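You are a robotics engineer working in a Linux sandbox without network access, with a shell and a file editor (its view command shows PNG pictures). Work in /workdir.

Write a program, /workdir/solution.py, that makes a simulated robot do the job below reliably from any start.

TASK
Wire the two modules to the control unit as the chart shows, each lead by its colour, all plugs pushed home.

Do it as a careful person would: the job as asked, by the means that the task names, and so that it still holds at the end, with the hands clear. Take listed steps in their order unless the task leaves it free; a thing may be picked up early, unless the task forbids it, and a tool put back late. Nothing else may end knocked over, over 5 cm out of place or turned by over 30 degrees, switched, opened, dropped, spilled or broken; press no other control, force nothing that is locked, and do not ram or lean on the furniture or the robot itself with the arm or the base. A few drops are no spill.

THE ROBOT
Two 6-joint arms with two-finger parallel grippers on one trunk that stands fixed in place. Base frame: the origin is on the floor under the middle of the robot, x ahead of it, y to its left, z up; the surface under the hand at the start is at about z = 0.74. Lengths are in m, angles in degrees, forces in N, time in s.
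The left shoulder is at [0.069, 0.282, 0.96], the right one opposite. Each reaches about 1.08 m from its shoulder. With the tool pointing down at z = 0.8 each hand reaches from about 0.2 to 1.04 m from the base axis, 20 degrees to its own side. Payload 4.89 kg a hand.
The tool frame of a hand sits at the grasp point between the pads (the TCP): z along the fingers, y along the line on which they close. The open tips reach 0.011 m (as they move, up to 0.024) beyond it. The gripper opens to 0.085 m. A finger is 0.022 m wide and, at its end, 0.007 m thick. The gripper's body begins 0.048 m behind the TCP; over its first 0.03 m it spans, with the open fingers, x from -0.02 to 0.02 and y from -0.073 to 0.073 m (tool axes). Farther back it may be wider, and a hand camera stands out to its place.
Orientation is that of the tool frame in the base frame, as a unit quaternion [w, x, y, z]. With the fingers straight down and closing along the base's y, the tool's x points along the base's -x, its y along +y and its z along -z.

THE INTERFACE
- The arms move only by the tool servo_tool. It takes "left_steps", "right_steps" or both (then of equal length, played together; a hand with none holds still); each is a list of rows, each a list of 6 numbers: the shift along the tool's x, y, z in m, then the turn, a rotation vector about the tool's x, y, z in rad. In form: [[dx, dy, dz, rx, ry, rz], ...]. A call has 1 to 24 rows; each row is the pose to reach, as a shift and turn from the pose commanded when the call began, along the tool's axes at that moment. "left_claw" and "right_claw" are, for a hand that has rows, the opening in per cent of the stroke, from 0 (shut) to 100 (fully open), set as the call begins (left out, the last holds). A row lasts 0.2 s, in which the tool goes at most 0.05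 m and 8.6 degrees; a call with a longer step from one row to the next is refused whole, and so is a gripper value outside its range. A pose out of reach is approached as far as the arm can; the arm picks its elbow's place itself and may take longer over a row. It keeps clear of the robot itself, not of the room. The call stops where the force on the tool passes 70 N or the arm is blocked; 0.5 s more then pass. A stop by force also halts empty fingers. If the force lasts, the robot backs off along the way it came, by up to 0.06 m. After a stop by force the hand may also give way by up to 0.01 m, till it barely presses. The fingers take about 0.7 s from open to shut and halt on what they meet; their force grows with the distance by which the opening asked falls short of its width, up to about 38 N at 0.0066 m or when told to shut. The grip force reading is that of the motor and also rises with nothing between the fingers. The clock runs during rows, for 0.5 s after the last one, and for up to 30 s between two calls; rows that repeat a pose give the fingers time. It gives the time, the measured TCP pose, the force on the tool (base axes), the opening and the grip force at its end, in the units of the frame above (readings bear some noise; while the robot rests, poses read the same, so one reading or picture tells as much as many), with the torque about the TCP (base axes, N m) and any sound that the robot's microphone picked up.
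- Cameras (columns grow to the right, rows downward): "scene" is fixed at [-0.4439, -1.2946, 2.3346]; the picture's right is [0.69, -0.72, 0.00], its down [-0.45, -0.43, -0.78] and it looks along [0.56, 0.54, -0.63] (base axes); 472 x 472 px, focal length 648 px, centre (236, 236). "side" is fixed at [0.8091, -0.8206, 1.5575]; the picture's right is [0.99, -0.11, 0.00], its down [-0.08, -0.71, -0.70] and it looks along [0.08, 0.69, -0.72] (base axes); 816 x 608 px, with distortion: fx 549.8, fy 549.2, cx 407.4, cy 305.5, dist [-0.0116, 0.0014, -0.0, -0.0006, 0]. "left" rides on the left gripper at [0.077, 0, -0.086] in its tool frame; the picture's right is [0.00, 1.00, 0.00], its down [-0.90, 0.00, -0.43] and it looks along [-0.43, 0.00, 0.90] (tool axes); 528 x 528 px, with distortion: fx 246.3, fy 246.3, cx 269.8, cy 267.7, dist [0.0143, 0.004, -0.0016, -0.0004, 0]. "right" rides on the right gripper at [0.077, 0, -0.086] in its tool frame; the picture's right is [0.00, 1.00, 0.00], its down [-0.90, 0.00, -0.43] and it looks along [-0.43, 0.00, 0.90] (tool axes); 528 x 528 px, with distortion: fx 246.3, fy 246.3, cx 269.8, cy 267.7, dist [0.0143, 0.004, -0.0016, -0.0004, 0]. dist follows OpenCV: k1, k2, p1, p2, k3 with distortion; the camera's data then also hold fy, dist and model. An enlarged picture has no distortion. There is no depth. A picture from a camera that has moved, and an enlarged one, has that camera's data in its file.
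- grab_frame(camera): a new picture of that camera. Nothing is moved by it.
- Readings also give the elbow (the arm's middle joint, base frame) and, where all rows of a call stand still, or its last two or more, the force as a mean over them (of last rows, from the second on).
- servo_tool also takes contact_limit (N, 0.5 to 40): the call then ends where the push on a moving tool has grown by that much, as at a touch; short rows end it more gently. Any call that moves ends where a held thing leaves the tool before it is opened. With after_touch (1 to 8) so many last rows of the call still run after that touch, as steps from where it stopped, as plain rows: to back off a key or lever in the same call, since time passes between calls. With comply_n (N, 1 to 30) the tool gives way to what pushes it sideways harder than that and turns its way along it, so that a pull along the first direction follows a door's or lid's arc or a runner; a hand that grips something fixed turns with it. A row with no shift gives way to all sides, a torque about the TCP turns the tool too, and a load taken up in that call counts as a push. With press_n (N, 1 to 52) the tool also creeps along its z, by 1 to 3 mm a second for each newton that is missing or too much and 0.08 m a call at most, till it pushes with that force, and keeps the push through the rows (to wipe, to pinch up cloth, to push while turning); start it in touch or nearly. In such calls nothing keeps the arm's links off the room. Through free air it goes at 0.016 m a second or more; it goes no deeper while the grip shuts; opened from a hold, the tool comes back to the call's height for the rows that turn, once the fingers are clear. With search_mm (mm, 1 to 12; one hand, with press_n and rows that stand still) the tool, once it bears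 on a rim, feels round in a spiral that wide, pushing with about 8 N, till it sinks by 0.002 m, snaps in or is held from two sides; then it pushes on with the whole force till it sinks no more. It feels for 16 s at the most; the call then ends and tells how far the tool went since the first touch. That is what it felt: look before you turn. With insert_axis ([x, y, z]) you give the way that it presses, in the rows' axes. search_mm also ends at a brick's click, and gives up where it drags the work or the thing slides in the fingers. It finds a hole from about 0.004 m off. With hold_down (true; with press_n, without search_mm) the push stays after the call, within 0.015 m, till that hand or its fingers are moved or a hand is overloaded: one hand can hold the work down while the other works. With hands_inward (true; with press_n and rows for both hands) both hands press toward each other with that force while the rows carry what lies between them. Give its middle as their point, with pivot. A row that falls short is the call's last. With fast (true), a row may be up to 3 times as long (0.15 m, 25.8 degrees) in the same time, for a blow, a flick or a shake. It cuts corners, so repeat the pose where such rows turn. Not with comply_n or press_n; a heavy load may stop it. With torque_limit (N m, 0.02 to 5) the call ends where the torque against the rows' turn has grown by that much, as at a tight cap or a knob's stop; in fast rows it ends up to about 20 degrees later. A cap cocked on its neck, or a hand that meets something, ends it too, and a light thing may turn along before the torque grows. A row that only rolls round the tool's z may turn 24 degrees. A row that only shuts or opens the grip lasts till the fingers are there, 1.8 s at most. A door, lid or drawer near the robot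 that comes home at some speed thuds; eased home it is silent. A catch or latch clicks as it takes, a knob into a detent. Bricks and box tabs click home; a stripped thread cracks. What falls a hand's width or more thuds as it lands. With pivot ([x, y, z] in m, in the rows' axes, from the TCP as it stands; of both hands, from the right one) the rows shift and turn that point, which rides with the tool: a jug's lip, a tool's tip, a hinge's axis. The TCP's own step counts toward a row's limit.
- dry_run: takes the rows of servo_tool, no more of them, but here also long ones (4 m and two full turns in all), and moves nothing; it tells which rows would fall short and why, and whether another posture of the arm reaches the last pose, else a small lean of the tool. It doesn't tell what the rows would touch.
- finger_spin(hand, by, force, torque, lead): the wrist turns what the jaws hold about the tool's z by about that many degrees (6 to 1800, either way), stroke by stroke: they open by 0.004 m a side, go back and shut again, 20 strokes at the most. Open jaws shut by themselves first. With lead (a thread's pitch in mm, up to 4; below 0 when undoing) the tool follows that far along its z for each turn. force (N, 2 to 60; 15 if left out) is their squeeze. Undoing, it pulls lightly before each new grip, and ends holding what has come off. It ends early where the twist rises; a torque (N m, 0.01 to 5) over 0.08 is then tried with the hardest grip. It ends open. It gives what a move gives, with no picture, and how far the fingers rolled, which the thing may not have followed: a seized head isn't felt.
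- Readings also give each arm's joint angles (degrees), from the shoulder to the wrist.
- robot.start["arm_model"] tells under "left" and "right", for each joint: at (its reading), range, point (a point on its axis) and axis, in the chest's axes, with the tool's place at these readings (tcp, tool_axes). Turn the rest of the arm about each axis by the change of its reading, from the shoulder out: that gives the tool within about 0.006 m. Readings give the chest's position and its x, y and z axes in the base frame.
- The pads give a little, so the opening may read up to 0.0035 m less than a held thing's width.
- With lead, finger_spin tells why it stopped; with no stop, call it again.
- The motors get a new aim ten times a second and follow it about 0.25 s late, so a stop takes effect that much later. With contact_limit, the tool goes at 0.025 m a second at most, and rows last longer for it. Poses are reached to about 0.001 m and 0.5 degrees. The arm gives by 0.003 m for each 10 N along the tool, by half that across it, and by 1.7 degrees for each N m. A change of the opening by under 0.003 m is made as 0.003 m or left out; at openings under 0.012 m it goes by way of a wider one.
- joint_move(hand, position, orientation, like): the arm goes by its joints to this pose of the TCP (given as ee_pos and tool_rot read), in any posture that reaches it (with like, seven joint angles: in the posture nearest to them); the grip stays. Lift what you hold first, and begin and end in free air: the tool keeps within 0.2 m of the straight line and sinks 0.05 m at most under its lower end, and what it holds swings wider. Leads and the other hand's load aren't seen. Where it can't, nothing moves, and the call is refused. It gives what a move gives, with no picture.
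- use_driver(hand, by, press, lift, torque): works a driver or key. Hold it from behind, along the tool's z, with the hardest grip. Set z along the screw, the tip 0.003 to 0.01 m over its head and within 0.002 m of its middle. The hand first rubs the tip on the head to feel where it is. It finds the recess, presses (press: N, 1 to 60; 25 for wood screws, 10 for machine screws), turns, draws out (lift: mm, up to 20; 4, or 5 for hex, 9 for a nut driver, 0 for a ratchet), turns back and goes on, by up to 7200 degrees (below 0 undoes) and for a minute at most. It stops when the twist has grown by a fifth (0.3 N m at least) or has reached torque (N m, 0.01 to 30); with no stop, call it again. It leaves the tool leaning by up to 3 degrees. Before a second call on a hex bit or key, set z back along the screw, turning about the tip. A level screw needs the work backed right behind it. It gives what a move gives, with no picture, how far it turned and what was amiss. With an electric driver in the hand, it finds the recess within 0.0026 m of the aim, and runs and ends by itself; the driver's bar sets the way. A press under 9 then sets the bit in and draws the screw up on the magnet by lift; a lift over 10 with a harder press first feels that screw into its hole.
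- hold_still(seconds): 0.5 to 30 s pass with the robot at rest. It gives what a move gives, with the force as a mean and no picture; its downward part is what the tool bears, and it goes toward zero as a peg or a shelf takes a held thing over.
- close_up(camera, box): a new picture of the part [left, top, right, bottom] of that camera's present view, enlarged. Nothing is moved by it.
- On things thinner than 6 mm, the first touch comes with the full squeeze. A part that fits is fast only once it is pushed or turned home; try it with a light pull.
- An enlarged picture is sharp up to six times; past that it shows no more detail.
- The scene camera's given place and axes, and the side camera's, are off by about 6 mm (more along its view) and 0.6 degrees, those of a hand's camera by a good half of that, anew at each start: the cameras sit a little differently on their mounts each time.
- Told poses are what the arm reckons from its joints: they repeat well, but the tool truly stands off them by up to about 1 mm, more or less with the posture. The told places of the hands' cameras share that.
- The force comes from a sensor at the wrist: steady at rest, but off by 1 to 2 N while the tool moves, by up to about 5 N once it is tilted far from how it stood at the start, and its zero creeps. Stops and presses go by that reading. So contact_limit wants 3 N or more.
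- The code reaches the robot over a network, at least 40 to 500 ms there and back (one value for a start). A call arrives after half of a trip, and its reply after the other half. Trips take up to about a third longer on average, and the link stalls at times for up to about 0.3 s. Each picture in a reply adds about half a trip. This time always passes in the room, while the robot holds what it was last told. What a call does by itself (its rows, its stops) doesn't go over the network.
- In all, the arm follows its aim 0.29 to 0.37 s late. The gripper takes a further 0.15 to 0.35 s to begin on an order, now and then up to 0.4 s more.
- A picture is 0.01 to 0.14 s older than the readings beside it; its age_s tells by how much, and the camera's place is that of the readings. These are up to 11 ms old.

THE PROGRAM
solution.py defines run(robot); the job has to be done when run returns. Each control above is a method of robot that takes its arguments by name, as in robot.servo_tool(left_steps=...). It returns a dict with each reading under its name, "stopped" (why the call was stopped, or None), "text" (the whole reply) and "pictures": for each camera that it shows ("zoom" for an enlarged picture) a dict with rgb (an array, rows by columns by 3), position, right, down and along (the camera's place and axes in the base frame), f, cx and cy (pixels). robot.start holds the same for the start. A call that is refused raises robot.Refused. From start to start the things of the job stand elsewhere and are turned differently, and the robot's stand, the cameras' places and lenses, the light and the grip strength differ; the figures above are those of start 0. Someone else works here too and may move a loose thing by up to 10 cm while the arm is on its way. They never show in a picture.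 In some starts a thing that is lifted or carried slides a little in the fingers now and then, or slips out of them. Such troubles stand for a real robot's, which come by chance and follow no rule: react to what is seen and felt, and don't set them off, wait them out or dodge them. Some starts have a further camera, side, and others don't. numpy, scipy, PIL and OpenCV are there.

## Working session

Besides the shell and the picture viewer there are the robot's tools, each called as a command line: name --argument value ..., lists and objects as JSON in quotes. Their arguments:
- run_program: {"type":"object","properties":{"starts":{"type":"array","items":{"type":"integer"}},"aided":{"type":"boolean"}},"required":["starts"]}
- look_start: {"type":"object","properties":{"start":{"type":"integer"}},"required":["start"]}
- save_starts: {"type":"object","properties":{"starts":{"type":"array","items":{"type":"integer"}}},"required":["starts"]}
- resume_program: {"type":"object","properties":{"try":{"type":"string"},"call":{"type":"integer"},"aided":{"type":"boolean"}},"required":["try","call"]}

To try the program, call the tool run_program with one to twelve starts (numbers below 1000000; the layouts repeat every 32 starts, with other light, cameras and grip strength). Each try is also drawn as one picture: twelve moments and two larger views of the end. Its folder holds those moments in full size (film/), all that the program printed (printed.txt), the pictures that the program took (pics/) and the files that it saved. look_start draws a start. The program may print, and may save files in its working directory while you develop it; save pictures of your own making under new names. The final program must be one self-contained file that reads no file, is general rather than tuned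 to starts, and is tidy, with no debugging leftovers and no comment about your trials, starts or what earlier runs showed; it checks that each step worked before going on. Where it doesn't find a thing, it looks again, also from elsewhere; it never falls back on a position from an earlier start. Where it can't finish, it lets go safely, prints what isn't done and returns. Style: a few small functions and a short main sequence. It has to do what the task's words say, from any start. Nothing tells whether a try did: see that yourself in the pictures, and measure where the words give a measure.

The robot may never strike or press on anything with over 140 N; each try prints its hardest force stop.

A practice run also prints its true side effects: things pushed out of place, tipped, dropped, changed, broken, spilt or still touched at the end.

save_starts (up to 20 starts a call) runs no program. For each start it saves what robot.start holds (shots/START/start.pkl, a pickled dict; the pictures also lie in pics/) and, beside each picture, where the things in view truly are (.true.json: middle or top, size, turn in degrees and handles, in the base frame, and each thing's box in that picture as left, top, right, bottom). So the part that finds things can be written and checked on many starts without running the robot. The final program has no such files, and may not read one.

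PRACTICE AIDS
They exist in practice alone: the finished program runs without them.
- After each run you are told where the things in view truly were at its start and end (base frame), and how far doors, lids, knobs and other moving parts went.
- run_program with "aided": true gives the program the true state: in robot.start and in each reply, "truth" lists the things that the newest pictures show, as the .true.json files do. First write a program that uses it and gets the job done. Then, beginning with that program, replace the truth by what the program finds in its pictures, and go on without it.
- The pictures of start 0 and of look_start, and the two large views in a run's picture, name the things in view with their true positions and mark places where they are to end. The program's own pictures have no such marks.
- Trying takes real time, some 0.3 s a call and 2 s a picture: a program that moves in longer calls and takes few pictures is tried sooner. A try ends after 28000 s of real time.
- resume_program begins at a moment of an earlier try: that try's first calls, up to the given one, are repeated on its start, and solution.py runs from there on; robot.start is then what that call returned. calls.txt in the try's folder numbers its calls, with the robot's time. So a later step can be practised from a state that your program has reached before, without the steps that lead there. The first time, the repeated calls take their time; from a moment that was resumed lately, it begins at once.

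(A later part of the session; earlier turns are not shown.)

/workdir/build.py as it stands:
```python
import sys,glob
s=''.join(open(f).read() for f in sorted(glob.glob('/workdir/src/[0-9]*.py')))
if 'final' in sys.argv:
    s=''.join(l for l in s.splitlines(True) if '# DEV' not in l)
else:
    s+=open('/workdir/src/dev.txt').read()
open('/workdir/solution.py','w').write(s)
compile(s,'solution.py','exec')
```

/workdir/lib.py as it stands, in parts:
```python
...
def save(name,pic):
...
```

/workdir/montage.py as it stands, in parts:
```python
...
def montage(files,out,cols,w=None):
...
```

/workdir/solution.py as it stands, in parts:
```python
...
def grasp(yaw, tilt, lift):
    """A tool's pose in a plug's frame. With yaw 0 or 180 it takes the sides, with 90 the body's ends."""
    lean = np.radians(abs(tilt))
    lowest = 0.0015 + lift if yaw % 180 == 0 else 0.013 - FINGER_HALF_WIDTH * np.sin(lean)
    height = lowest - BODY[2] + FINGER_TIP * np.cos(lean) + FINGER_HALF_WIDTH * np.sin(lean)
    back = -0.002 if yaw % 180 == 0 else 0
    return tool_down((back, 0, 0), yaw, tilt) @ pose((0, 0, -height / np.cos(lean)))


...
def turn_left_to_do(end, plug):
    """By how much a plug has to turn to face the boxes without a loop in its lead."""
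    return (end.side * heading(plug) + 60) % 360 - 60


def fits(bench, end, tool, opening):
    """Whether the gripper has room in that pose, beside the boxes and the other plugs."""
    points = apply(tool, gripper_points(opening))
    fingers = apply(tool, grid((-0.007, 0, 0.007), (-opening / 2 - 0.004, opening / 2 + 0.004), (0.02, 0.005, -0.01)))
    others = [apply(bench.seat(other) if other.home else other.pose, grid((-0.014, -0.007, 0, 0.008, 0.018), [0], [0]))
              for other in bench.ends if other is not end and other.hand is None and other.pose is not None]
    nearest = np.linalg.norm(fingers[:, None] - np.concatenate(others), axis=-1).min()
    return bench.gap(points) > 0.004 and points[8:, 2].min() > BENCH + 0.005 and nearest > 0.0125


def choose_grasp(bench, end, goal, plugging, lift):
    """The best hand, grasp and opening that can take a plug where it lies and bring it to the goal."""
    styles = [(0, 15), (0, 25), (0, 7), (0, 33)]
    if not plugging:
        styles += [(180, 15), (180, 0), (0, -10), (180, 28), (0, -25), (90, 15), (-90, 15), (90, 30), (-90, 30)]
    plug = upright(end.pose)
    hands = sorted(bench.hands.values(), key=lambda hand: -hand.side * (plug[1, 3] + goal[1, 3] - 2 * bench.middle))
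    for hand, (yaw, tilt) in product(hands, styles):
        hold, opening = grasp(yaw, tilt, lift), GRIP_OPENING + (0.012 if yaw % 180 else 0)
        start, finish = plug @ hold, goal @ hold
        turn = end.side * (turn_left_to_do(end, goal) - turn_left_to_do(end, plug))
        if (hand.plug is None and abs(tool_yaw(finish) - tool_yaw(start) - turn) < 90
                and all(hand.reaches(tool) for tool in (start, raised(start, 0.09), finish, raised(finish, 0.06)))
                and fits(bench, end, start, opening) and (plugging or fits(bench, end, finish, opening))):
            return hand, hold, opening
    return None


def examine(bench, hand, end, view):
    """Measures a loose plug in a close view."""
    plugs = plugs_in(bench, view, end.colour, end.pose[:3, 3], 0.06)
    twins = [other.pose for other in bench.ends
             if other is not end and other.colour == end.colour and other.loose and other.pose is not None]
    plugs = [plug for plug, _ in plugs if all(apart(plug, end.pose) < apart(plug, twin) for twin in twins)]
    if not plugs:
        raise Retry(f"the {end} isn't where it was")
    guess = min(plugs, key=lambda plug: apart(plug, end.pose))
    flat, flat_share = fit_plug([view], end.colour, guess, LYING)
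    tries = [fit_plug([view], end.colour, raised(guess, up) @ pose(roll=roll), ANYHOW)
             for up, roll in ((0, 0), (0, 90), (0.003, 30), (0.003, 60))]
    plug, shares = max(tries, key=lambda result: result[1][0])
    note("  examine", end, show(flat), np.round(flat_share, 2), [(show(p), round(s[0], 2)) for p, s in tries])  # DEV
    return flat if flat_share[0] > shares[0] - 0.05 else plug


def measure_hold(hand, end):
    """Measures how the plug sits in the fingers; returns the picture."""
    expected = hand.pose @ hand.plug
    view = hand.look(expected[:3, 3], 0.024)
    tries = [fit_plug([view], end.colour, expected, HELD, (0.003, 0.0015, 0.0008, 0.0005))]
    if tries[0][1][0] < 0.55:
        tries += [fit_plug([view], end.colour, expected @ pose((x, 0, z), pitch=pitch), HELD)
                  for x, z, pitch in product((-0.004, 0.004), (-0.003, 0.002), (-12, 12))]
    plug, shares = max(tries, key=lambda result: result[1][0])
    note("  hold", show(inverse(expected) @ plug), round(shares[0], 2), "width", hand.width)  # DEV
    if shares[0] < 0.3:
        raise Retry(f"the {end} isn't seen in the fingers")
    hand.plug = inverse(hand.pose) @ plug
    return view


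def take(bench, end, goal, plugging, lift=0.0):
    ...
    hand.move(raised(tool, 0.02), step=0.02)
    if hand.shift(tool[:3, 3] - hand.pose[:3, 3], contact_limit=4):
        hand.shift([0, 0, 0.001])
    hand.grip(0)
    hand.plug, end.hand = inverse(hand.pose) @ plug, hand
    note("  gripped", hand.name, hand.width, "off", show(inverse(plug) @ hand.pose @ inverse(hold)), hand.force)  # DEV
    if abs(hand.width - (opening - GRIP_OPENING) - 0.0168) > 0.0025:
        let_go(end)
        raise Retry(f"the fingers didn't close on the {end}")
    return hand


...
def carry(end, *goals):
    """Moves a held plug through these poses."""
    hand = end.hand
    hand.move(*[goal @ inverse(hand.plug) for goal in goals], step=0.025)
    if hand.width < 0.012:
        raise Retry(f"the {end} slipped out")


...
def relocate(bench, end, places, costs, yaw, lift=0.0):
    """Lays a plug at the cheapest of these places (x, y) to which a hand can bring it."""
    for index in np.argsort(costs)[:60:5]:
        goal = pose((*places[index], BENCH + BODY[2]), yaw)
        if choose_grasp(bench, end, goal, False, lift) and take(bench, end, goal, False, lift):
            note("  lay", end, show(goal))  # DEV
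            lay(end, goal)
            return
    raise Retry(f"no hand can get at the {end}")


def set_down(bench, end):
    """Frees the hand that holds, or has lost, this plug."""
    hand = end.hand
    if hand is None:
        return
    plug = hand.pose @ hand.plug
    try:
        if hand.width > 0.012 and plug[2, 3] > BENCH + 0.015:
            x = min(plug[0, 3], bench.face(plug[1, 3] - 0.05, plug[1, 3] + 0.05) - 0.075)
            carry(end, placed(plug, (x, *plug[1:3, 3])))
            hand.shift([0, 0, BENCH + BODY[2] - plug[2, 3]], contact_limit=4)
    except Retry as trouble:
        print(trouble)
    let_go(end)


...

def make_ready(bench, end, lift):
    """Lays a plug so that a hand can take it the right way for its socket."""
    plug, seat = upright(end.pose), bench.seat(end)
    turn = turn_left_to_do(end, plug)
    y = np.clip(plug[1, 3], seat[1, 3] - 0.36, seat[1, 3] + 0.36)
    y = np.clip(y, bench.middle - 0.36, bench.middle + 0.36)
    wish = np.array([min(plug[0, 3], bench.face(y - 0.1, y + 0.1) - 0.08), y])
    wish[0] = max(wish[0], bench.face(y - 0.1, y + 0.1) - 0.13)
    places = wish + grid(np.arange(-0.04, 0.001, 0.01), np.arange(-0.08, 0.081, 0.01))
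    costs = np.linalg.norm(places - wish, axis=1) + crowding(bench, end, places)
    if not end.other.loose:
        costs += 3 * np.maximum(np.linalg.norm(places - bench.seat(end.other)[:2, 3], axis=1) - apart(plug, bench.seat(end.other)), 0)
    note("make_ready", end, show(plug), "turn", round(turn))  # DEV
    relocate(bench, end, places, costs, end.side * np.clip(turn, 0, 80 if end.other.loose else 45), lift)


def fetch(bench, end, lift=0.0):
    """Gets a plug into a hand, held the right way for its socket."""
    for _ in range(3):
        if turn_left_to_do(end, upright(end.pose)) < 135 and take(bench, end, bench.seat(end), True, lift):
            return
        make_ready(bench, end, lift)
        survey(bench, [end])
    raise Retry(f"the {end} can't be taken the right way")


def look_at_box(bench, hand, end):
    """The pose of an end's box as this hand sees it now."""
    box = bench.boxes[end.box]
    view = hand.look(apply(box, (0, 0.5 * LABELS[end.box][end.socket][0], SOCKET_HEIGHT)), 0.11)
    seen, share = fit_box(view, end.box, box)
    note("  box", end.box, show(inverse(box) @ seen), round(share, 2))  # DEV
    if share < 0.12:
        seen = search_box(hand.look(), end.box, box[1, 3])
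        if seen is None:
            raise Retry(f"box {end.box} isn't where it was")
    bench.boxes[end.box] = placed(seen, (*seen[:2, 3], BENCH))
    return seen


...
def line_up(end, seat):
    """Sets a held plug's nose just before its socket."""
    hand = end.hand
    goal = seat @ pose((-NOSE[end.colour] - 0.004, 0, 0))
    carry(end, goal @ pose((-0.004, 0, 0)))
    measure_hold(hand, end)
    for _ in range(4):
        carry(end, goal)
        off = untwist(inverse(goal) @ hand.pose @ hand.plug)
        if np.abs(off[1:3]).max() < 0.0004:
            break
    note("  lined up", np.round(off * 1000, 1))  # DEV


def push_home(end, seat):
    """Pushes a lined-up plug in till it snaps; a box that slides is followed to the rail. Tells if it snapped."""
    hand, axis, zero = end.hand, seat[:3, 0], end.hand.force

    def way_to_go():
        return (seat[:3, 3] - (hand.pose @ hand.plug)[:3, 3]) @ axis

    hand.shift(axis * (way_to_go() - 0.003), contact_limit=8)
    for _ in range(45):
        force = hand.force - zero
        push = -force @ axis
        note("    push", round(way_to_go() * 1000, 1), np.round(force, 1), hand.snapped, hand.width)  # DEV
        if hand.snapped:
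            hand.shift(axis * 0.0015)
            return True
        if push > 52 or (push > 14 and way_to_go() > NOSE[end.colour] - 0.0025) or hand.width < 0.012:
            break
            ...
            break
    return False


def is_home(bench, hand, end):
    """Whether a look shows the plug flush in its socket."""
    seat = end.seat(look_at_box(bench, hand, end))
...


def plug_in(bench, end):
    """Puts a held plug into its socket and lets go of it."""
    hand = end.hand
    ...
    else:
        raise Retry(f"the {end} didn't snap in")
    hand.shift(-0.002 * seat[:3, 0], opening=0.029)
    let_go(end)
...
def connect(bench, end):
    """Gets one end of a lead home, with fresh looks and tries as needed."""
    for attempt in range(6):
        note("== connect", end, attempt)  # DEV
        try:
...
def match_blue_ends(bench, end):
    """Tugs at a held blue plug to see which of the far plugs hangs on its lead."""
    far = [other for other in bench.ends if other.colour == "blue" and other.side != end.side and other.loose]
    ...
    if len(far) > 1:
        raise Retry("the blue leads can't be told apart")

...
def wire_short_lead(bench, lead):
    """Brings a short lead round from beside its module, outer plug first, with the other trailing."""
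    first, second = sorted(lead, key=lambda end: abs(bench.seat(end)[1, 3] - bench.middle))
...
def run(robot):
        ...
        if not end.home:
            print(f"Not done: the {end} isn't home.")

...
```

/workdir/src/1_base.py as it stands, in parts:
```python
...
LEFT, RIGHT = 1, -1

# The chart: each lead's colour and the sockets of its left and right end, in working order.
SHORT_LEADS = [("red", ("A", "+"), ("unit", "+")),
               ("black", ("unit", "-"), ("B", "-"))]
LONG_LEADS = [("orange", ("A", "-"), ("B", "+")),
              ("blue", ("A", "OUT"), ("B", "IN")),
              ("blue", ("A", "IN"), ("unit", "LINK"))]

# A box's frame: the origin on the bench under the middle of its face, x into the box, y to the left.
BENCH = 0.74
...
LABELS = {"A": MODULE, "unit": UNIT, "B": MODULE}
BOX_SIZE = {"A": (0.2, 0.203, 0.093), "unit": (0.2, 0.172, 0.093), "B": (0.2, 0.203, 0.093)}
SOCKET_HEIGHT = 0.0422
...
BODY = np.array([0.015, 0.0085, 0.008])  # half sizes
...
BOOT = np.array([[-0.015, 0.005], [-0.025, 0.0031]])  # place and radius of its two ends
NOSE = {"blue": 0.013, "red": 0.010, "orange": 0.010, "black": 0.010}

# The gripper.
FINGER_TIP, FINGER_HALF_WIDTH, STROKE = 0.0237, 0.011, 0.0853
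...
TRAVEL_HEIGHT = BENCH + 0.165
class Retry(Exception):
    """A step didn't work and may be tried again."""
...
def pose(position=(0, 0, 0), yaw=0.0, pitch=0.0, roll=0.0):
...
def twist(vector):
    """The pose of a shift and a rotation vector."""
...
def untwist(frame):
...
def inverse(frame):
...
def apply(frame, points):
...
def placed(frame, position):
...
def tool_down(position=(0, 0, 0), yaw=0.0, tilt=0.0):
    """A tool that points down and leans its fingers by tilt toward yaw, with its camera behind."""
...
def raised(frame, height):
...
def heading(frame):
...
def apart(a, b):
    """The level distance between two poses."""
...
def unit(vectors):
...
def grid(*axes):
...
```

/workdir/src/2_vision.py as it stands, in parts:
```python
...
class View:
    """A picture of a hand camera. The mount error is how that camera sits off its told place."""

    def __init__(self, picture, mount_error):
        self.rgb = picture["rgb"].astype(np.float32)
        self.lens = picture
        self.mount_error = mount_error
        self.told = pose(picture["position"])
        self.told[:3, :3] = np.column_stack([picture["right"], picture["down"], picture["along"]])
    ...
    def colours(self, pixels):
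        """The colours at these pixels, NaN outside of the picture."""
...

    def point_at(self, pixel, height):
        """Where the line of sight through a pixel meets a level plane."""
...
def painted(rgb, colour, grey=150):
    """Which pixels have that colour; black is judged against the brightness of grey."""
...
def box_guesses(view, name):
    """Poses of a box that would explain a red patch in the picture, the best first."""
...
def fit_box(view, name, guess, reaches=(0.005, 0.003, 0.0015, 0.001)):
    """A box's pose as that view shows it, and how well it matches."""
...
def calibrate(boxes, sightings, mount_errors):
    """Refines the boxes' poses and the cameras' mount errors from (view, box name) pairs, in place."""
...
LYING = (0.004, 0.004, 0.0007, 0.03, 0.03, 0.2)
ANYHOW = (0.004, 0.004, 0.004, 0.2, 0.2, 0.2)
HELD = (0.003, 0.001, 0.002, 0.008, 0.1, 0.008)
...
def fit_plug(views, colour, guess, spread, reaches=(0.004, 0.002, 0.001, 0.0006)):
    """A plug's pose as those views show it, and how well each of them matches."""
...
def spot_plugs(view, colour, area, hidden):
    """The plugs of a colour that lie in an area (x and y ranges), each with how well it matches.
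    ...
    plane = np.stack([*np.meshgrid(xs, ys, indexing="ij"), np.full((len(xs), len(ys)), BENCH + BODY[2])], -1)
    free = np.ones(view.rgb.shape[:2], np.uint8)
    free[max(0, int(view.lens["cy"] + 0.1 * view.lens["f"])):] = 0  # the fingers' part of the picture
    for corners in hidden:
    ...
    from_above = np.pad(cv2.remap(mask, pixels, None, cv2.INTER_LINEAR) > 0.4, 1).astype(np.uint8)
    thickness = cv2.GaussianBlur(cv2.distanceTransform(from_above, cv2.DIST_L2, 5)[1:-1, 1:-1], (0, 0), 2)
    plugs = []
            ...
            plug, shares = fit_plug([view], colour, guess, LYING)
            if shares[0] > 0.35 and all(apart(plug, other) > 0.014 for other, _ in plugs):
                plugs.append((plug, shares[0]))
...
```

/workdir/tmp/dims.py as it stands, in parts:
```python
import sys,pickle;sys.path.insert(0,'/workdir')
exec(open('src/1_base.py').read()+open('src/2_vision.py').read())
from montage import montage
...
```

View /workdir/tmp/m.png

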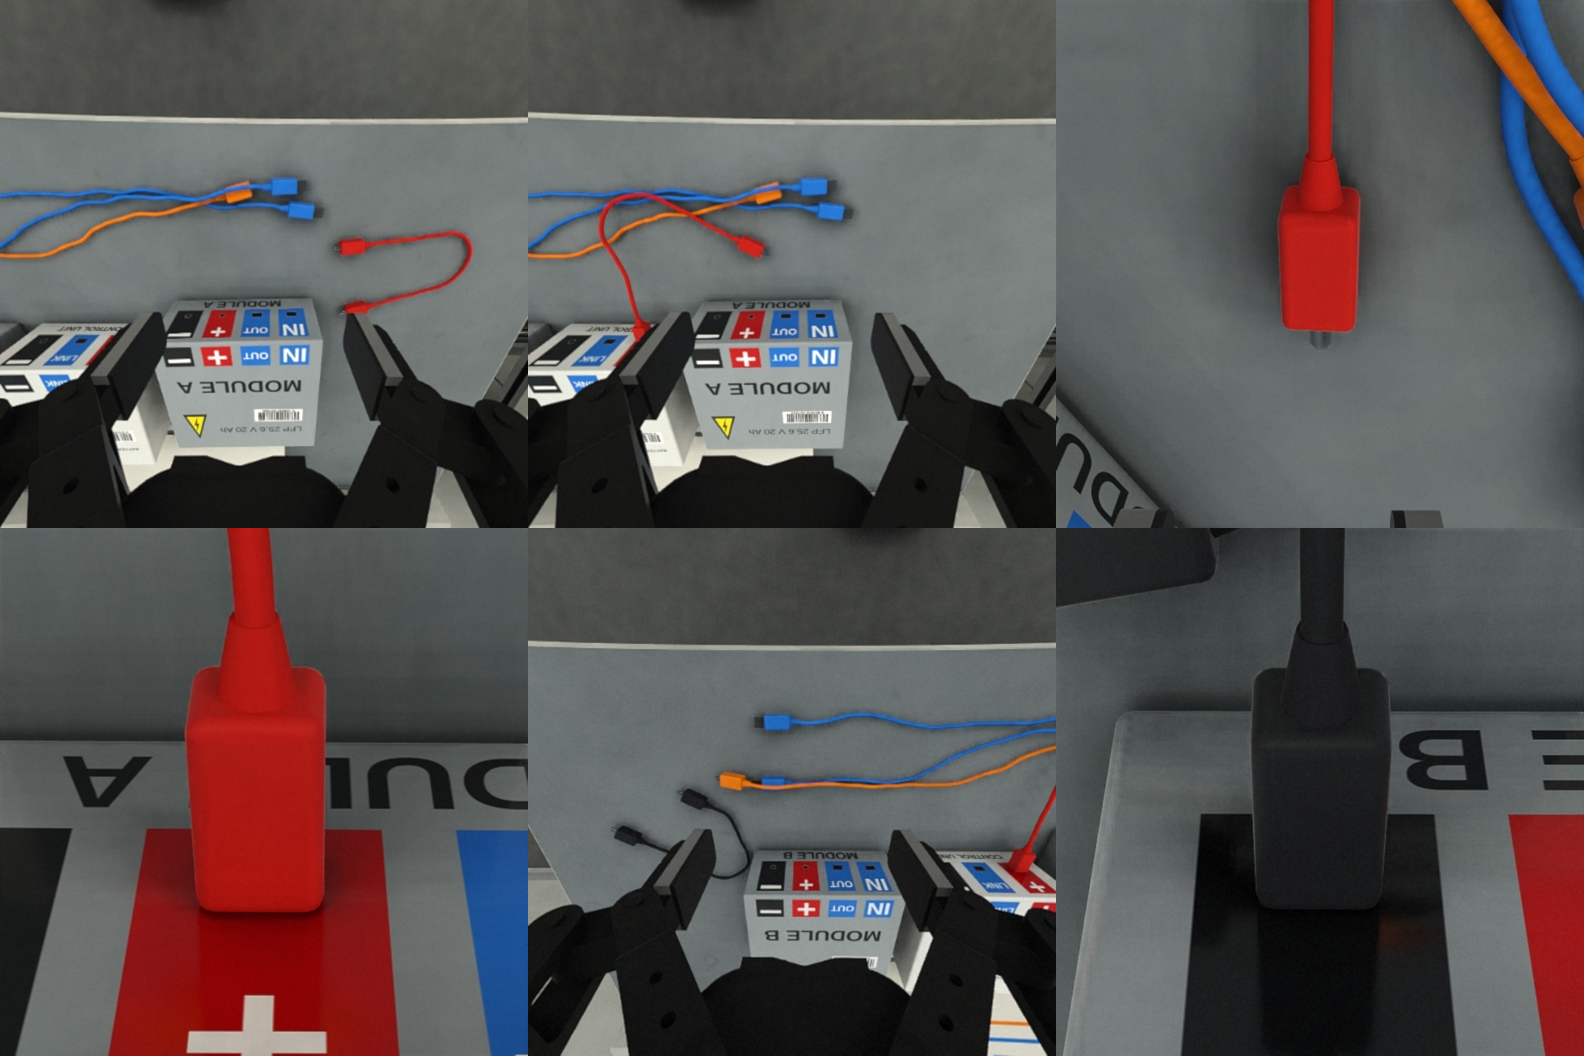

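```bash
cd /workdir; cp -r src tmp/src_v1; python3 - <<'E'
import re
p='src/1_base.py'; s=open(p).read()
s=s.replace('''# The chart: each lead's colour and the sockets of its left and right end, in working order.
SHORT_LEADS = [("red", ("A", "+"), ("unit", "+")),
               ("black", ("unit", "-"), ("B", "-"))]
LONG_LEADS = [("orange", ("A", "-"), ("B", "+")),
              ("blue", ("A", "OUT"), ("B", "IN")),
              ("blue", ("A", "IN"), ("unit", "LINK"))]
''','''# The chart: each lead's colour and the sockets of its left and right end.
CHART = [("red", ("A", "+"), ("unit", "+")),
         ("black", ("unit", "-"), ("B", "-")),
         ("orange", ("A", "-"), ("B", "+")),
         ("blue", ("A", "OUT"), ("B", "IN")),
         ("blue", ("A", "IN"), ("unit", "LINK"))]
SHORT_LEADS = {"red": LEFT, "black": RIGHT}  # and the side of the boxes on which they are sought first
''')
s=s.replace('''NOSE = {"blue": 0.013, "red": 0.010, "orange": 0.010, "black": 0.010}
''','''NOSE = {"blue": 0.013, "red": 0.010, "orange": 0.010, "black": 0.010}
CABLE = 0.006
''')
open(p,'w').write(s)

p='src/2_vision.py'; s=open(p).read()
s=s.replace('''    def __init__(self, picture, mount_error):
        self.rgb = picture["rgb"].astype(np.float32)
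        self.lens = picture
        self.mount_error = mount_error
''','''    def __init__(self, picture, mount_error, gripper=()):
        self.rgb = picture["rgb"].astype(np.float32)
        self.lens = picture
        self.mount_error = mount_error
        self.gripper = list(gripper)  # the corners of its parts
''')
s=s.replace('''    def point_at(self, pixel, height):''','''    def clear_of(self, things):
        """Which pixels show neither the gripper nor these things, each given by its corners."""
        clear = np.ones(self.rgb.shape[:2], np.uint8)
        for corners in self.gripper + things:
            cv2.fillConvexPoly(clear, cv2.convexHull(np.clip(self.pixels(corners), -9000, 9000).astype(np.int32)), 0)
        return clear

    def shows_lead(self, points, colours=("blue", "orange", "red")):
        """Which of these points appear in the colour of a lead."""
        seen = self.colours(self.pixels(points))
        return np.any([painted(seen, colour) for colour in colours], axis=0)

    def point_at(self, pixel, height):''')
old=s[s.index('    free = np.ones(view.rgb.shape[:2], np.uint8)\n'):s.index('    thickness = cv2.GaussianBlur')]
new='''    clear, pixels = view.clear_of(hidden), (view.pixels(plane) - 0.5).astype(np.float32)
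    on_bench = cv2.remap(clear, pixels, None, cv2.INTER_NEAREST) > 0
    if not on_bench.any():
        return []
    grey = np.median(cv2.remap(view.rgb, pixels, None, cv2.INTER_NEAREST)[on_bench])
    mask = (painted(view.rgb, colour, grey) * clear).astype(np.float32)
    own = (cv2.remap(mask, pixels, None, cv2.INTER_LINEAR) > 0.4).astype(np.uint8)
    others = view.shows_lead(plane, {"blue", "orange", "red"} - {colour}).astype(np.uint8)
    covered = cv2.morphologyEx(own, cv2.MORPH_CLOSE, np.ones((10, 10))) & cv2.dilate(others, np.ones((5, 5)))
    from_above = np.pad(own | covered, 1)
'''
s=s.replace(old,new)
s=s.replace("if shares[0] > 0.35 and all(","if shares[0] > 0.4 and all(")
open(p,'w').write(s)
E
cat > src/3_robot.py <<'E'
# ---------------------------------------------------------------- hands

class Hand:
    """An arm with its gripper and camera."""

    def __init__(self, robot, side):
        self.robot, self.side = robot, side
        self.name = "left" if side == LEFT else "right"
        self.shoulder = np.add(robot.start["chest position"], robot.start["arm_model"][self.name]["point"][0])
        self.mount_error = np.zeros(6)
        self.plug = None  # the held plug's pose in the tool frame
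        self.read(robot.start)
        self.camera = View(robot.start["pictures"][self.name], self.mount_error)
        self.mount = inverse(self.pose) @ self.camera.told

    def read(self, reply):
        w, x, y, z = reply[self.name + "_tool_rot"]
        self.pose = twist(np.r_[reply[self.name + "_ee_pos"], Rotation.from_quat([x, y, z, w]).as_rotvec()])
        self.force = np.array(reply[self.name + "_contact_force"])
        self.width = reply[self.name + "_grip_width"]
        self.snapped = "snap" in reply["text"]

    def play(self, rows, opening=None, **options):
        """One call of rows; tells why it was stopped, if it was."""
        options[self.name + "_steps"] = [[float(value) for value in row] for row in rows]
        if opening is not None:
            options[self.name + "_claw"] = min(100.0, 100 * opening / STROKE)
        try:
            reply = self.robot.servo_tool(**options)
        except self.robot.Refused as refusal:
            raise Retry(f"a move was refused: {refusal}") from None
        self.read(reply)
        if reply["stopped"]: note("   STOP", self.name, reply["stopped"][:60], self.force)  # DEV
        return reply["stopped"]

    def move(self, *goals, opening=None, step=0.045):
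        """Goes through these tool poses in free air."""
        path = [self.pose]
        for goal in goals:
            path += poses_between(path[-1], goal, step)
        for first in range(1, len(path), 24):
            here = inverse(self.pose)
            stopped = self.play([untwist(here @ frame) for frame in path[first:first + 24]], opening)
            if stopped:
                raise Retry(stopped)
        if np.linalg.norm(self.pose[:3, 3] - path[-1][:3, 3]) > 0.008:
            raise Retry("the arm fell short of its goal")

    def feel_to(self, goal):
        """Goes slowly to a pose nearby, and no further than to a touch."""
        if self.play([untwist(inverse(self.pose) @ frame) for frame in poses_between(self.pose, goal, 0.01)],
                     contact_limit=4):
            self.shift([0, 0, 0.001])

    def shift(self, offset, **options):
        """Shifts the commanded pose by an offset in base axes; tells why it was stopped, if it was."""
        count = int(np.linalg.norm(offset) / 0.02) + 1
        local = self.pose[:3, :3].T @ offset
        return self.play([np.r_[local * min(1, (k + 1) / count), 0, 0, 0] for k in range(count + 1)], **options)

    def travel(self, goal, opening=None):
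        """Goes to a pose over the top of everything on the bench, unless it is close by."""
        way = untwist(inverse(self.pose) @ goal)
        if apart(self.pose, goal) < 0.04 and np.linalg.norm(way[3:]) < 0.4:
            if np.abs(way).max() > 0.003:
                self.move(goal, opening=opening)
            return
        up = [placed(frame, [*frame[:2, 3], max(frame[2, 3], TRAVEL_HEIGHT)]) for frame in (self.pose, goal)]
        if self.pose[2, 3] < TRAVEL_HEIGHT - 0.03 and opening is not None and opening > self.width + 0.02:
            self.move(up[0])
        self.move(*up, goal, opening=opening)

    def grip(self, opening):
        self.play([np.zeros(6)] * 3, opening)

    def park(self):
        self.travel(tool_down((0.55, 0.5 * self.side, BENCH + 0.27)))

    def look(self, point=None, radius=0.0):
        """A picture: the whole one, or enlarged to a radius round a point."""
        if point is None:
            picture = self.robot.grab_frame(camera=self.name)["pictures"][self.name]
        else:
            to_camera = inverse(self.pose @ self.mount @ twist(self.mount_error))
            size = len(self.camera.rgb)
            half = np.clip(self.camera.lens["f"] * radius / max(apply(to_camera, point)[2], 0.05), size / 12, size / 2)
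            middle = np.clip(self.camera.pixels(point, to_camera), half, size - half)
            box = [float(value) for value in (*(middle - half), *(middle + half))]
            picture = self.robot.close_up(camera=self.name, box=box)["pictures"]["zoom"]
        return View(picture, self.mount_error, [apply(self.pose, part) for part in gripper_parts(self.width)])

    def aimed_at(self, point, distance, yaw, tilt):
        """The tool pose that has a point at that distance, a little above the middle of the picture."""
        tool = tool_down(yaw=yaw, tilt=tilt)
        return placed(tool, point - apply(tool @ self.mount, [0, -0.15 * distance, distance]))

    def reaches(self, tool):
        """Whether the arm takes that pose with a bent elbow and with room at the wrist."""
        wrist = apply(tool, [0, 0, -0.242]) - self.shoulder
        offset = 0.134  # of the wrist from the plane of the arm
        pan = np.arctan2(wrist[1], wrist[0]) + self.side * np.arcsin(offset / max(np.hypot(*wrist[:2]), offset))
        forearm_end = wrist - 0.1 * unit(np.cross(tool[:3, 2], [-np.sin(pan), np.cos(pan), 0]))
        return forearm_end @ forearm_end < 0.803 ** 2 + offset ** 2 and abs(tool_yaw(tool) - np.degrees(pan)) < 160


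def tool_yaw(tool):
    return np.degrees(np.arctan2(-tool[0, 1], tool[1, 1]))


def poses_between(start, goal, step):
    """Tool poses from start to goal; the wrist turns the way that keeps clear of its end stops."""
    yaws = tool_yaw(start), tool_yaw(goal)
    first, last = (pose(yaw=-yaw) @ placed(frame, 0) for yaw, frame in zip(yaws, (start, goal)))
    lean, shift = untwist(inverse(first) @ last), goal[:3, 3] - start[:3, 3]
    turn = abs(yaws[1] - yaws[0]) + np.degrees(np.linalg.norm(lean))
    count = int(np.ceil(max(np.linalg.norm(shift) / step, turn / 7.5, 1e-6)))
    return [pose(start[:3, 3] + t * shift, yaws[0] + t * (yaws[1] - yaws[0])) @ first @ twist(t * lean)
            for t in np.arange(1, count + 1) / count]


def gripper_points(opening):
    """Points on the outside of the gripper, in the tool frame; the first eight are the fingertips'."""
    sections = [(FINGER_TIP, 0.011, opening / 2), (FINGER_TIP, 0.011, opening / 2 + 0.0075),
                (0.004, 0.011, opening / 2 + 0.011), (-0.012, 0.014, opening / 2 + 0.019),
                (-0.028, 0.018, opening / 2 + 0.036), (-0.055, 0.02, 0.068), (-0.075, 0.022, 0.07),
                (-0.085, 0.04, 0.045)]
    parts = [grid((-x, x), (-y, y), [z]) for z, x, y in sections]
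    camera = grid((0.06, 0.11), (-0.022, 0.022), (-0.075, -0.12))
    socket_block = grid([-0.065], (-0.025, 0.025), (-0.08, -0.14))
    return np.concatenate(parts + [camera, socket_block])


def gripper_parts(opening):
    """The corners of the two fingers and of the gripper's body, as they hide things from its camera."""
    tip = FINGER_TIP - 0.012 * (opening / STROKE) ** 3
    finger = np.r_[grid((-0.013, 0.013), (opening / 2 - 0.002, opening / 2 + 0.011), [tip + 0.001]),
                   grid((-0.02, 0.02), (opening / 2 - 0.012, 0.075), [-0.035])]
    return [finger, finger * [1, -1, 1], grid((-0.03, 0.024), (-0.08, 0.08), (-0.04, -0.07))]


# ---------------------------------------------------------------- the bench

class End:
    """One end of a lead: where its plug was seen or is sought, and the socket that it goes to."""

    def __init__(self, colour, side, box, socket):
        self.colour, self.side, self.box, self.socket = colour, side, box, socket
        self.pose = self.other = self.hand = None
        self.seen = self.home = False

    def __str__(self):
        return f"{self.colour} plug for {self.box} {self.socket}"

    @property
    def loose(self):
        return not self.home and self.hand is None

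    def seat(self, box):
        """The plug's pose when it is home in a box with that pose."""
        return box @ pose((-BODY[0], LABELS[self.box][self.socket][0], SOCKET_HEIGHT))


class Bench:
    """The hands and what they have seen."""

    def __init__(self, robot):
        self.hands = {side: Hand(robot, side) for side in (LEFT, RIGHT)}
        self.boxes, self.overviews, self.edge, self.leads = {}, {}, None, []
        for colour, left, right in CHART:
            ends = End(colour, LEFT, *left), End(colour, RIGHT, *right)
            ends[0].other, ends[1].other = ends[1], ends[0]
            self.leads.append(ends)
        self.ends = [end for lead in self.leads for end in lead]

    @property
    def middle(self):
        return (self.boxes["A"][1, 3] + self.boxes["B"][1, 3]) / 2

    def seat(self, end):
        return end.seat(self.boxes[end.box])

    def lying(self, but=None):
        """The loose plugs whose places are known."""
        return [end for end in self.ends if end.loose and end.seen and end is not but]

    def face(self, low, high):
        """The x of the foremost face between two values of y, or else of the nearest box."""
        gaps = {name: max(box[1, 3] - 0.1 - max(low, high), min(low, high) - box[1, 3] - 0.1, 0)
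                for name, box in self.boxes.items()}
        return min(self.corners(name)[:, 0].min() for name in gaps if gaps[name] == min(gaps.values()))

    def corners(self, name, margin=0.0):
        depth, width, height = BOX_SIZE[name]
        return apply(self.boxes[name], grid((-margin, depth), (-width / 2 - margin, width / 2 + margin), (0, height)))

    def gap(self, points):
        """The least distance of these points from the boxes."""
        def from_box(name):
            depth, width, height = BOX_SIZE[name]
            beyond = np.abs(apply(inverse(self.boxes[name]), points) - [depth / 2, 0, 0]) - [depth / 2, width / 2, height]
            return np.linalg.norm(np.maximum(beyond, 0), axis=1).min()

        return min(from_box(name) for name in self.boxes)

    def go(self, hand, goal, opening=None):
        """Takes a hand to a pose, after the other has made room unless it holds a plug."""
        other = self.hands[-hand.side]
        if other.plug is None and hand.side * (goal[1, 3] - other.pose[1, 3]) < 0.45:
            other.park()
        hand.travel(goal, opening)


def search_box(view, name, near=None):
    """A box's pose in a view, or None. The modules look alike: near tells them apart."""
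    guesses = [box for box in box_guesses(view, name) if near is None or abs(box[1, 3] - near) < 0.19]
    fits = [fit_box(view, name, guess) for guess in guesses[:4]]
    box, share = max(fits, key=lambda result: result[1], default=(None, 0))
    if share < 0.8: note("  search_box", name, None if box is None else show(box), round(share, 2))  # DEV
    return box if share > 0.3 else None


def find_boxes(bench):
    """Finds the three boxes, then looks at them from several sides to calibrate the cameras."""
    sightings = []
    for side, module in ((LEFT, "A"), (RIGHT, "B")):
        hand = bench.hands[side]
        for x, y in product((0.85, 0.75, 0.95), (0.12, 0.25, 0.0)):
            bench.go(hand, hand.aimed_at((x, side * y, BENCH + 0.06), 0.33, 0, 25), STROKE)
            view = hand.look()
            if "unit" not in bench.boxes and (box := search_box(view, "unit")) is not None:
                bench.boxes["unit"] = box
            if "unit" in bench.boxes:
                box = search_box(view, module, bench.boxes["unit"][1, 3] + side * 0.24)
                if box is not None:
                    bench.boxes[module] = box
                    break
        else:
            raise Retry(f"module {module} or the control unit wasn't found")
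        for name, yaw, tilt in ((module, 35, 30), (module, 0, 10), (module, -35, 30), ("unit", -15 * side, 30)):
            middle = apply(bench.boxes[name], (0, 0, 0.065))
            bench.go(hand, hand.aimed_at(middle, 0.26, heading(bench.boxes[name]) + yaw, tilt))
            view = hand.look(middle, 0.12)
            box = search_box(view, name, middle[1])
            if box is not None:
                bench.boxes[name] = box
                sightings.append((view, name))
    shares = calibrate(bench.boxes, sightings, [hand.mount_error for hand in bench.hands.values()])
    note("calibrated", np.round(shares, 2), {n: show(b) for n, b in bench.boxes.items()}, [np.round(h.mount_error * 1000, 1) for h in bench.hands.values()])  # DEV
    if len(shares) < 6 or np.median(shares) < 0.4:
        raise Retry("the views of the boxes don't agree")
    for end in bench.ends:
        x, y = (0.03, 0.44 * SHORT_LEADS[end.colour]) if end.colour in SHORT_LEADS else (-0.12, 0.29 * end.side)
        end.pose = pose((bench.face(-1, 1) + x, bench.middle + y, BENCH))


def find_edge(view, y):
    """The x of the bench's front edge: where the dark floor ends."""
    xs = np.arange(0.5, 0.72, 0.002)
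    pixels = view.pixels(grid(xs, y + np.linspace(-0.1, 0.1, 21), [BENCH]))
    level = np.median(view.colours(pixels).mean(-1).reshape(len(xs), -1), axis=1)
    return xs[np.nan_to_num(level[3:] - level[:-3]).argmax() + 2]


def plugs_in(bench, view, colour, around, reach):
    """The loose plugs of a colour that a view shows within reach of a point."""
    hidden = [bench.corners(name, 0.002) for name in bench.boxes]
    hidden += [apply(bench.seat(end), grid((-0.022, 0.015), (-0.01, 0.01), (-0.009, 0.009)))
               for end in bench.ends if end.home and end.colour == colour]
    front = bench.edge + 0.002 if colour == "black" else bench.edge - 0.02
    area = ((max(front, around[0] - reach), min(bench.face(-1, 1) + 0.28, around[0] + reach)),
            (max(bench.middle - 0.7, around[1] - reach), min(bench.middle + 0.7, around[1] + reach)))
    return spot_plugs(view, colour, area, hidden)


def match(bench, found, reach, least_share):
    """Tells for the loose ends which of the found plugs, listed by colour, is theirs."""
    matches = {}
    for colour, plugs in found.items():
        ends = [end for end in bench.ends if end.colour == colour and end.loose]
        plugs = [(plug, share) for plug, share in plugs if share > least_share]
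        costs = np.reshape([np.sqrt(apart(end.pose, plug)) - 0.6 * share if apart(end.pose, plug) < reach else 9
                            for end in ends for plug, share in plugs], (len(ends), len(plugs)))
        matches.update({ends[row]: plugs[column][0] for row, column in zip(*linear_sum_assignment(costs))
                        if costs[row, column] < 9})
    return matches


def survey(bench, wanted):
    """Looks over the bench, from more and more places, till these ends are seen. Tells whether they were."""
    spots = [(hand, pose((bench.face(-1, 1) - x, bench.middle + side * y, BENCH)))
             for side, hand in bench.hands.items() if hand.plug is None
             for x, y in ((0.08, 0.27), (-0.06, 0.48), (0.05, 0.03), (0.17, 0.48), (0.19, 0.15))]
    found = {end.colour: [] for end in bench.ends if end.loose}
    missing, matches, looked = [end for end in wanted if end.loose], {}, []
    while missing and spots:
        spots.sort(key=lambda spot: min(apart(spot[1], end.pose) for end in missing))
        hand, spot = spots.pop(0)
        bench.go(hand, hand.aimed_at(spot[:3, 3], 0.32, 0, 0), STROKE)
        view = hand.look()
        if hand not in looked:
            bench.overviews[hand.side] = view
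        looked.append(hand)
        bench.edge = bench.edge or find_edge(view, spot[1, 3])
        for colour, plugs in found.items():
            plugs = sorted(plugs + plugs_in(bench, view, colour, spot[:3, 3], 0.32), key=lambda plug: -plug[1])
            found[colour] = [(plug, share) for k, (plug, share) in enumerate(plugs)
                             if all(apart(plug, better) > 0.02 for better, _ in plugs[:k])]
        matches = match(bench, found, 0.22 + 0.03 * len(looked), max(0.45, 0.65 - 0.05 * len(looked)))
        missing = [end for end in wanted if end.loose and end not in matches]
    if missing:
        matches = match(bench, found, 2, 0.45)
    for end, plug in matches.items():
        end.pose, end.seen = plug, True
    note("survey", len(looked), [str(e) for e in missing], {c: [(show(p), round(s, 2)) for p, s in f] for c, f in found.items() if f})  # DEV
    return all(end in matches for end in wanted if end.loose)


E
cat > src/4_job.py <<'E'
# ---------------------------------------------------------------- taking and laying plugs

def grasp(yaw, tilt):
    """A tool's pose in a plug's frame. With yaw 0 or 180 it takes the sides, with 90 the body's ends."""
    lean = np.radians(abs(tilt))
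    lowest = 0.0015 if yaw % 180 == 0 else 0.013 - FINGER_HALF_WIDTH * np.sin(lean)
    height = lowest - BODY[2] + FINGER_TIP * np.cos(lean) + FINGER_HALF_WIDTH * np.sin(lean)
    back = -0.002 if yaw % 180 == 0 else 0
    return tool_down((back, 0, 0), yaw, tilt) @ pose((0, 0, -height / np.cos(lean)))


def levelled(plug):
    """A lying plug's pose as the closing fingers will square it up."""
    pitch = -np.degrees(np.arcsin(plug[2, 0]))
    if abs(pitch) < 5 and plug[2, 3] < BENCH + BODY[2] + 0.0025:
        return pose((*plug[:2, 3], BENCH + BODY[2]), heading(plug))
    return pose((*plug[:2, 3], max(plug[2, 3], BENCH + BODY[2])), heading(plug), np.clip(pitch, -20, 20))


def turn_left_to_do(end, plug):
    """By how much a plug has to turn to face the boxes without a loop in its lead."""
    return (end.side * heading(plug) + 60) % 360 - 60


def fits(bench, end, tool, opening):
    """Whether the gripper has room in that pose, beside the boxes and the other plugs."""
    points = apply(tool, gripper_points(opening))
    fingers = apply(tool, grid((-0.007, 0, 0.007), (-opening / 2 - 0.004, opening / 2 + 0.004), (0.02, 0.005, -0.01)))
    others = [other.pose for other in bench.lying(end)] + [bench.seat(other) for other in bench.ends if other.home]
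    nearest = min((np.linalg.norm(fingers[:, None] - apply(other, grid(np.linspace(-0.014, 0.018, 5), [0], [0])),
                                  axis=-1).min() for other in others), default=1)
    return bench.gap(points) > 0.004 and points[8:, 2].min() > BENCH + 0.005 and nearest > 0.0125


def choose_grasp(bench, end, goal, plugging):
    """The best hand, grasp and opening that can take a plug where it lies and bring it to the goal."""
    styles = [(0, 15), (0, 25), (0, 7), (0, 33)]
    if not plugging:
        styles += [(180, 15), (180, 0), (0, -10), (180, 28), (0, -25), (90, 15), (-90, 15), (90, 30), (-90, 30)]
    plug = levelled(end.pose)
    hands = sorted(bench.hands.values(), key=lambda hand: -hand.side * (plug[1, 3] + goal[1, 3] - 2 * bench.middle))
    for hand, play, (yaw, tilt) in product(hands, (0.014, 0.008), styles):
        hold, opening = grasp(yaw, tilt), 2 * BODY[yaw % 180 == 0] + play
        start, finish = plug @ hold, goal @ hold
        turn = end.side * (turn_left_to_do(end, goal) - turn_left_to_do(end, plug))
        if (hand.plug is None and abs(tool_yaw(finish) - tool_yaw(start) - turn) < 90
                and all(hand.reaches(tool) for tool in (start, raised(start, 0.09), finish, raised(finish, 0.06)))
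                and fits(bench, end, start, opening) and (plugging or fits(bench, end, finish, opening))):
            return hand, hold, opening
    return None


def examine(bench, end, view, reach):
    """Measures a loose plug in a close view."""
    twins = [other.pose for other in bench.lying(end) if other.colour == end.colour]
    plugs = [(plug, share) for plug, share in plugs_in(bench, view, end.colour, end.pose[:3, 3], reach)
             if all(apart(plug, twin) > min(0.015, apart(plug, end.pose)) for twin in twins)]
    guess = max(plugs, key=lambda plug: plug[1] - 5 * apart(plug[0], end.pose))[0] if plugs else end.pose
    flat, flat_share = fit_plug([view], end.colour, pose((*guess[:2, 3], BENCH + BODY[2]), heading(guess)), LYING)
    plug, share = flat, flat_share
    if flat_share[0] < 0.85:
        tries = [fit_plug([view], end.colour, raised(guess, up) @ pose(roll=roll), ANYHOW)
                 for up, roll in ((0, 0), (0.003, 30), (0.003, 60))]
        plug, share = max(tries + [(flat, [flat_share[0] + 0.05])], key=lambda result: result[1][0])
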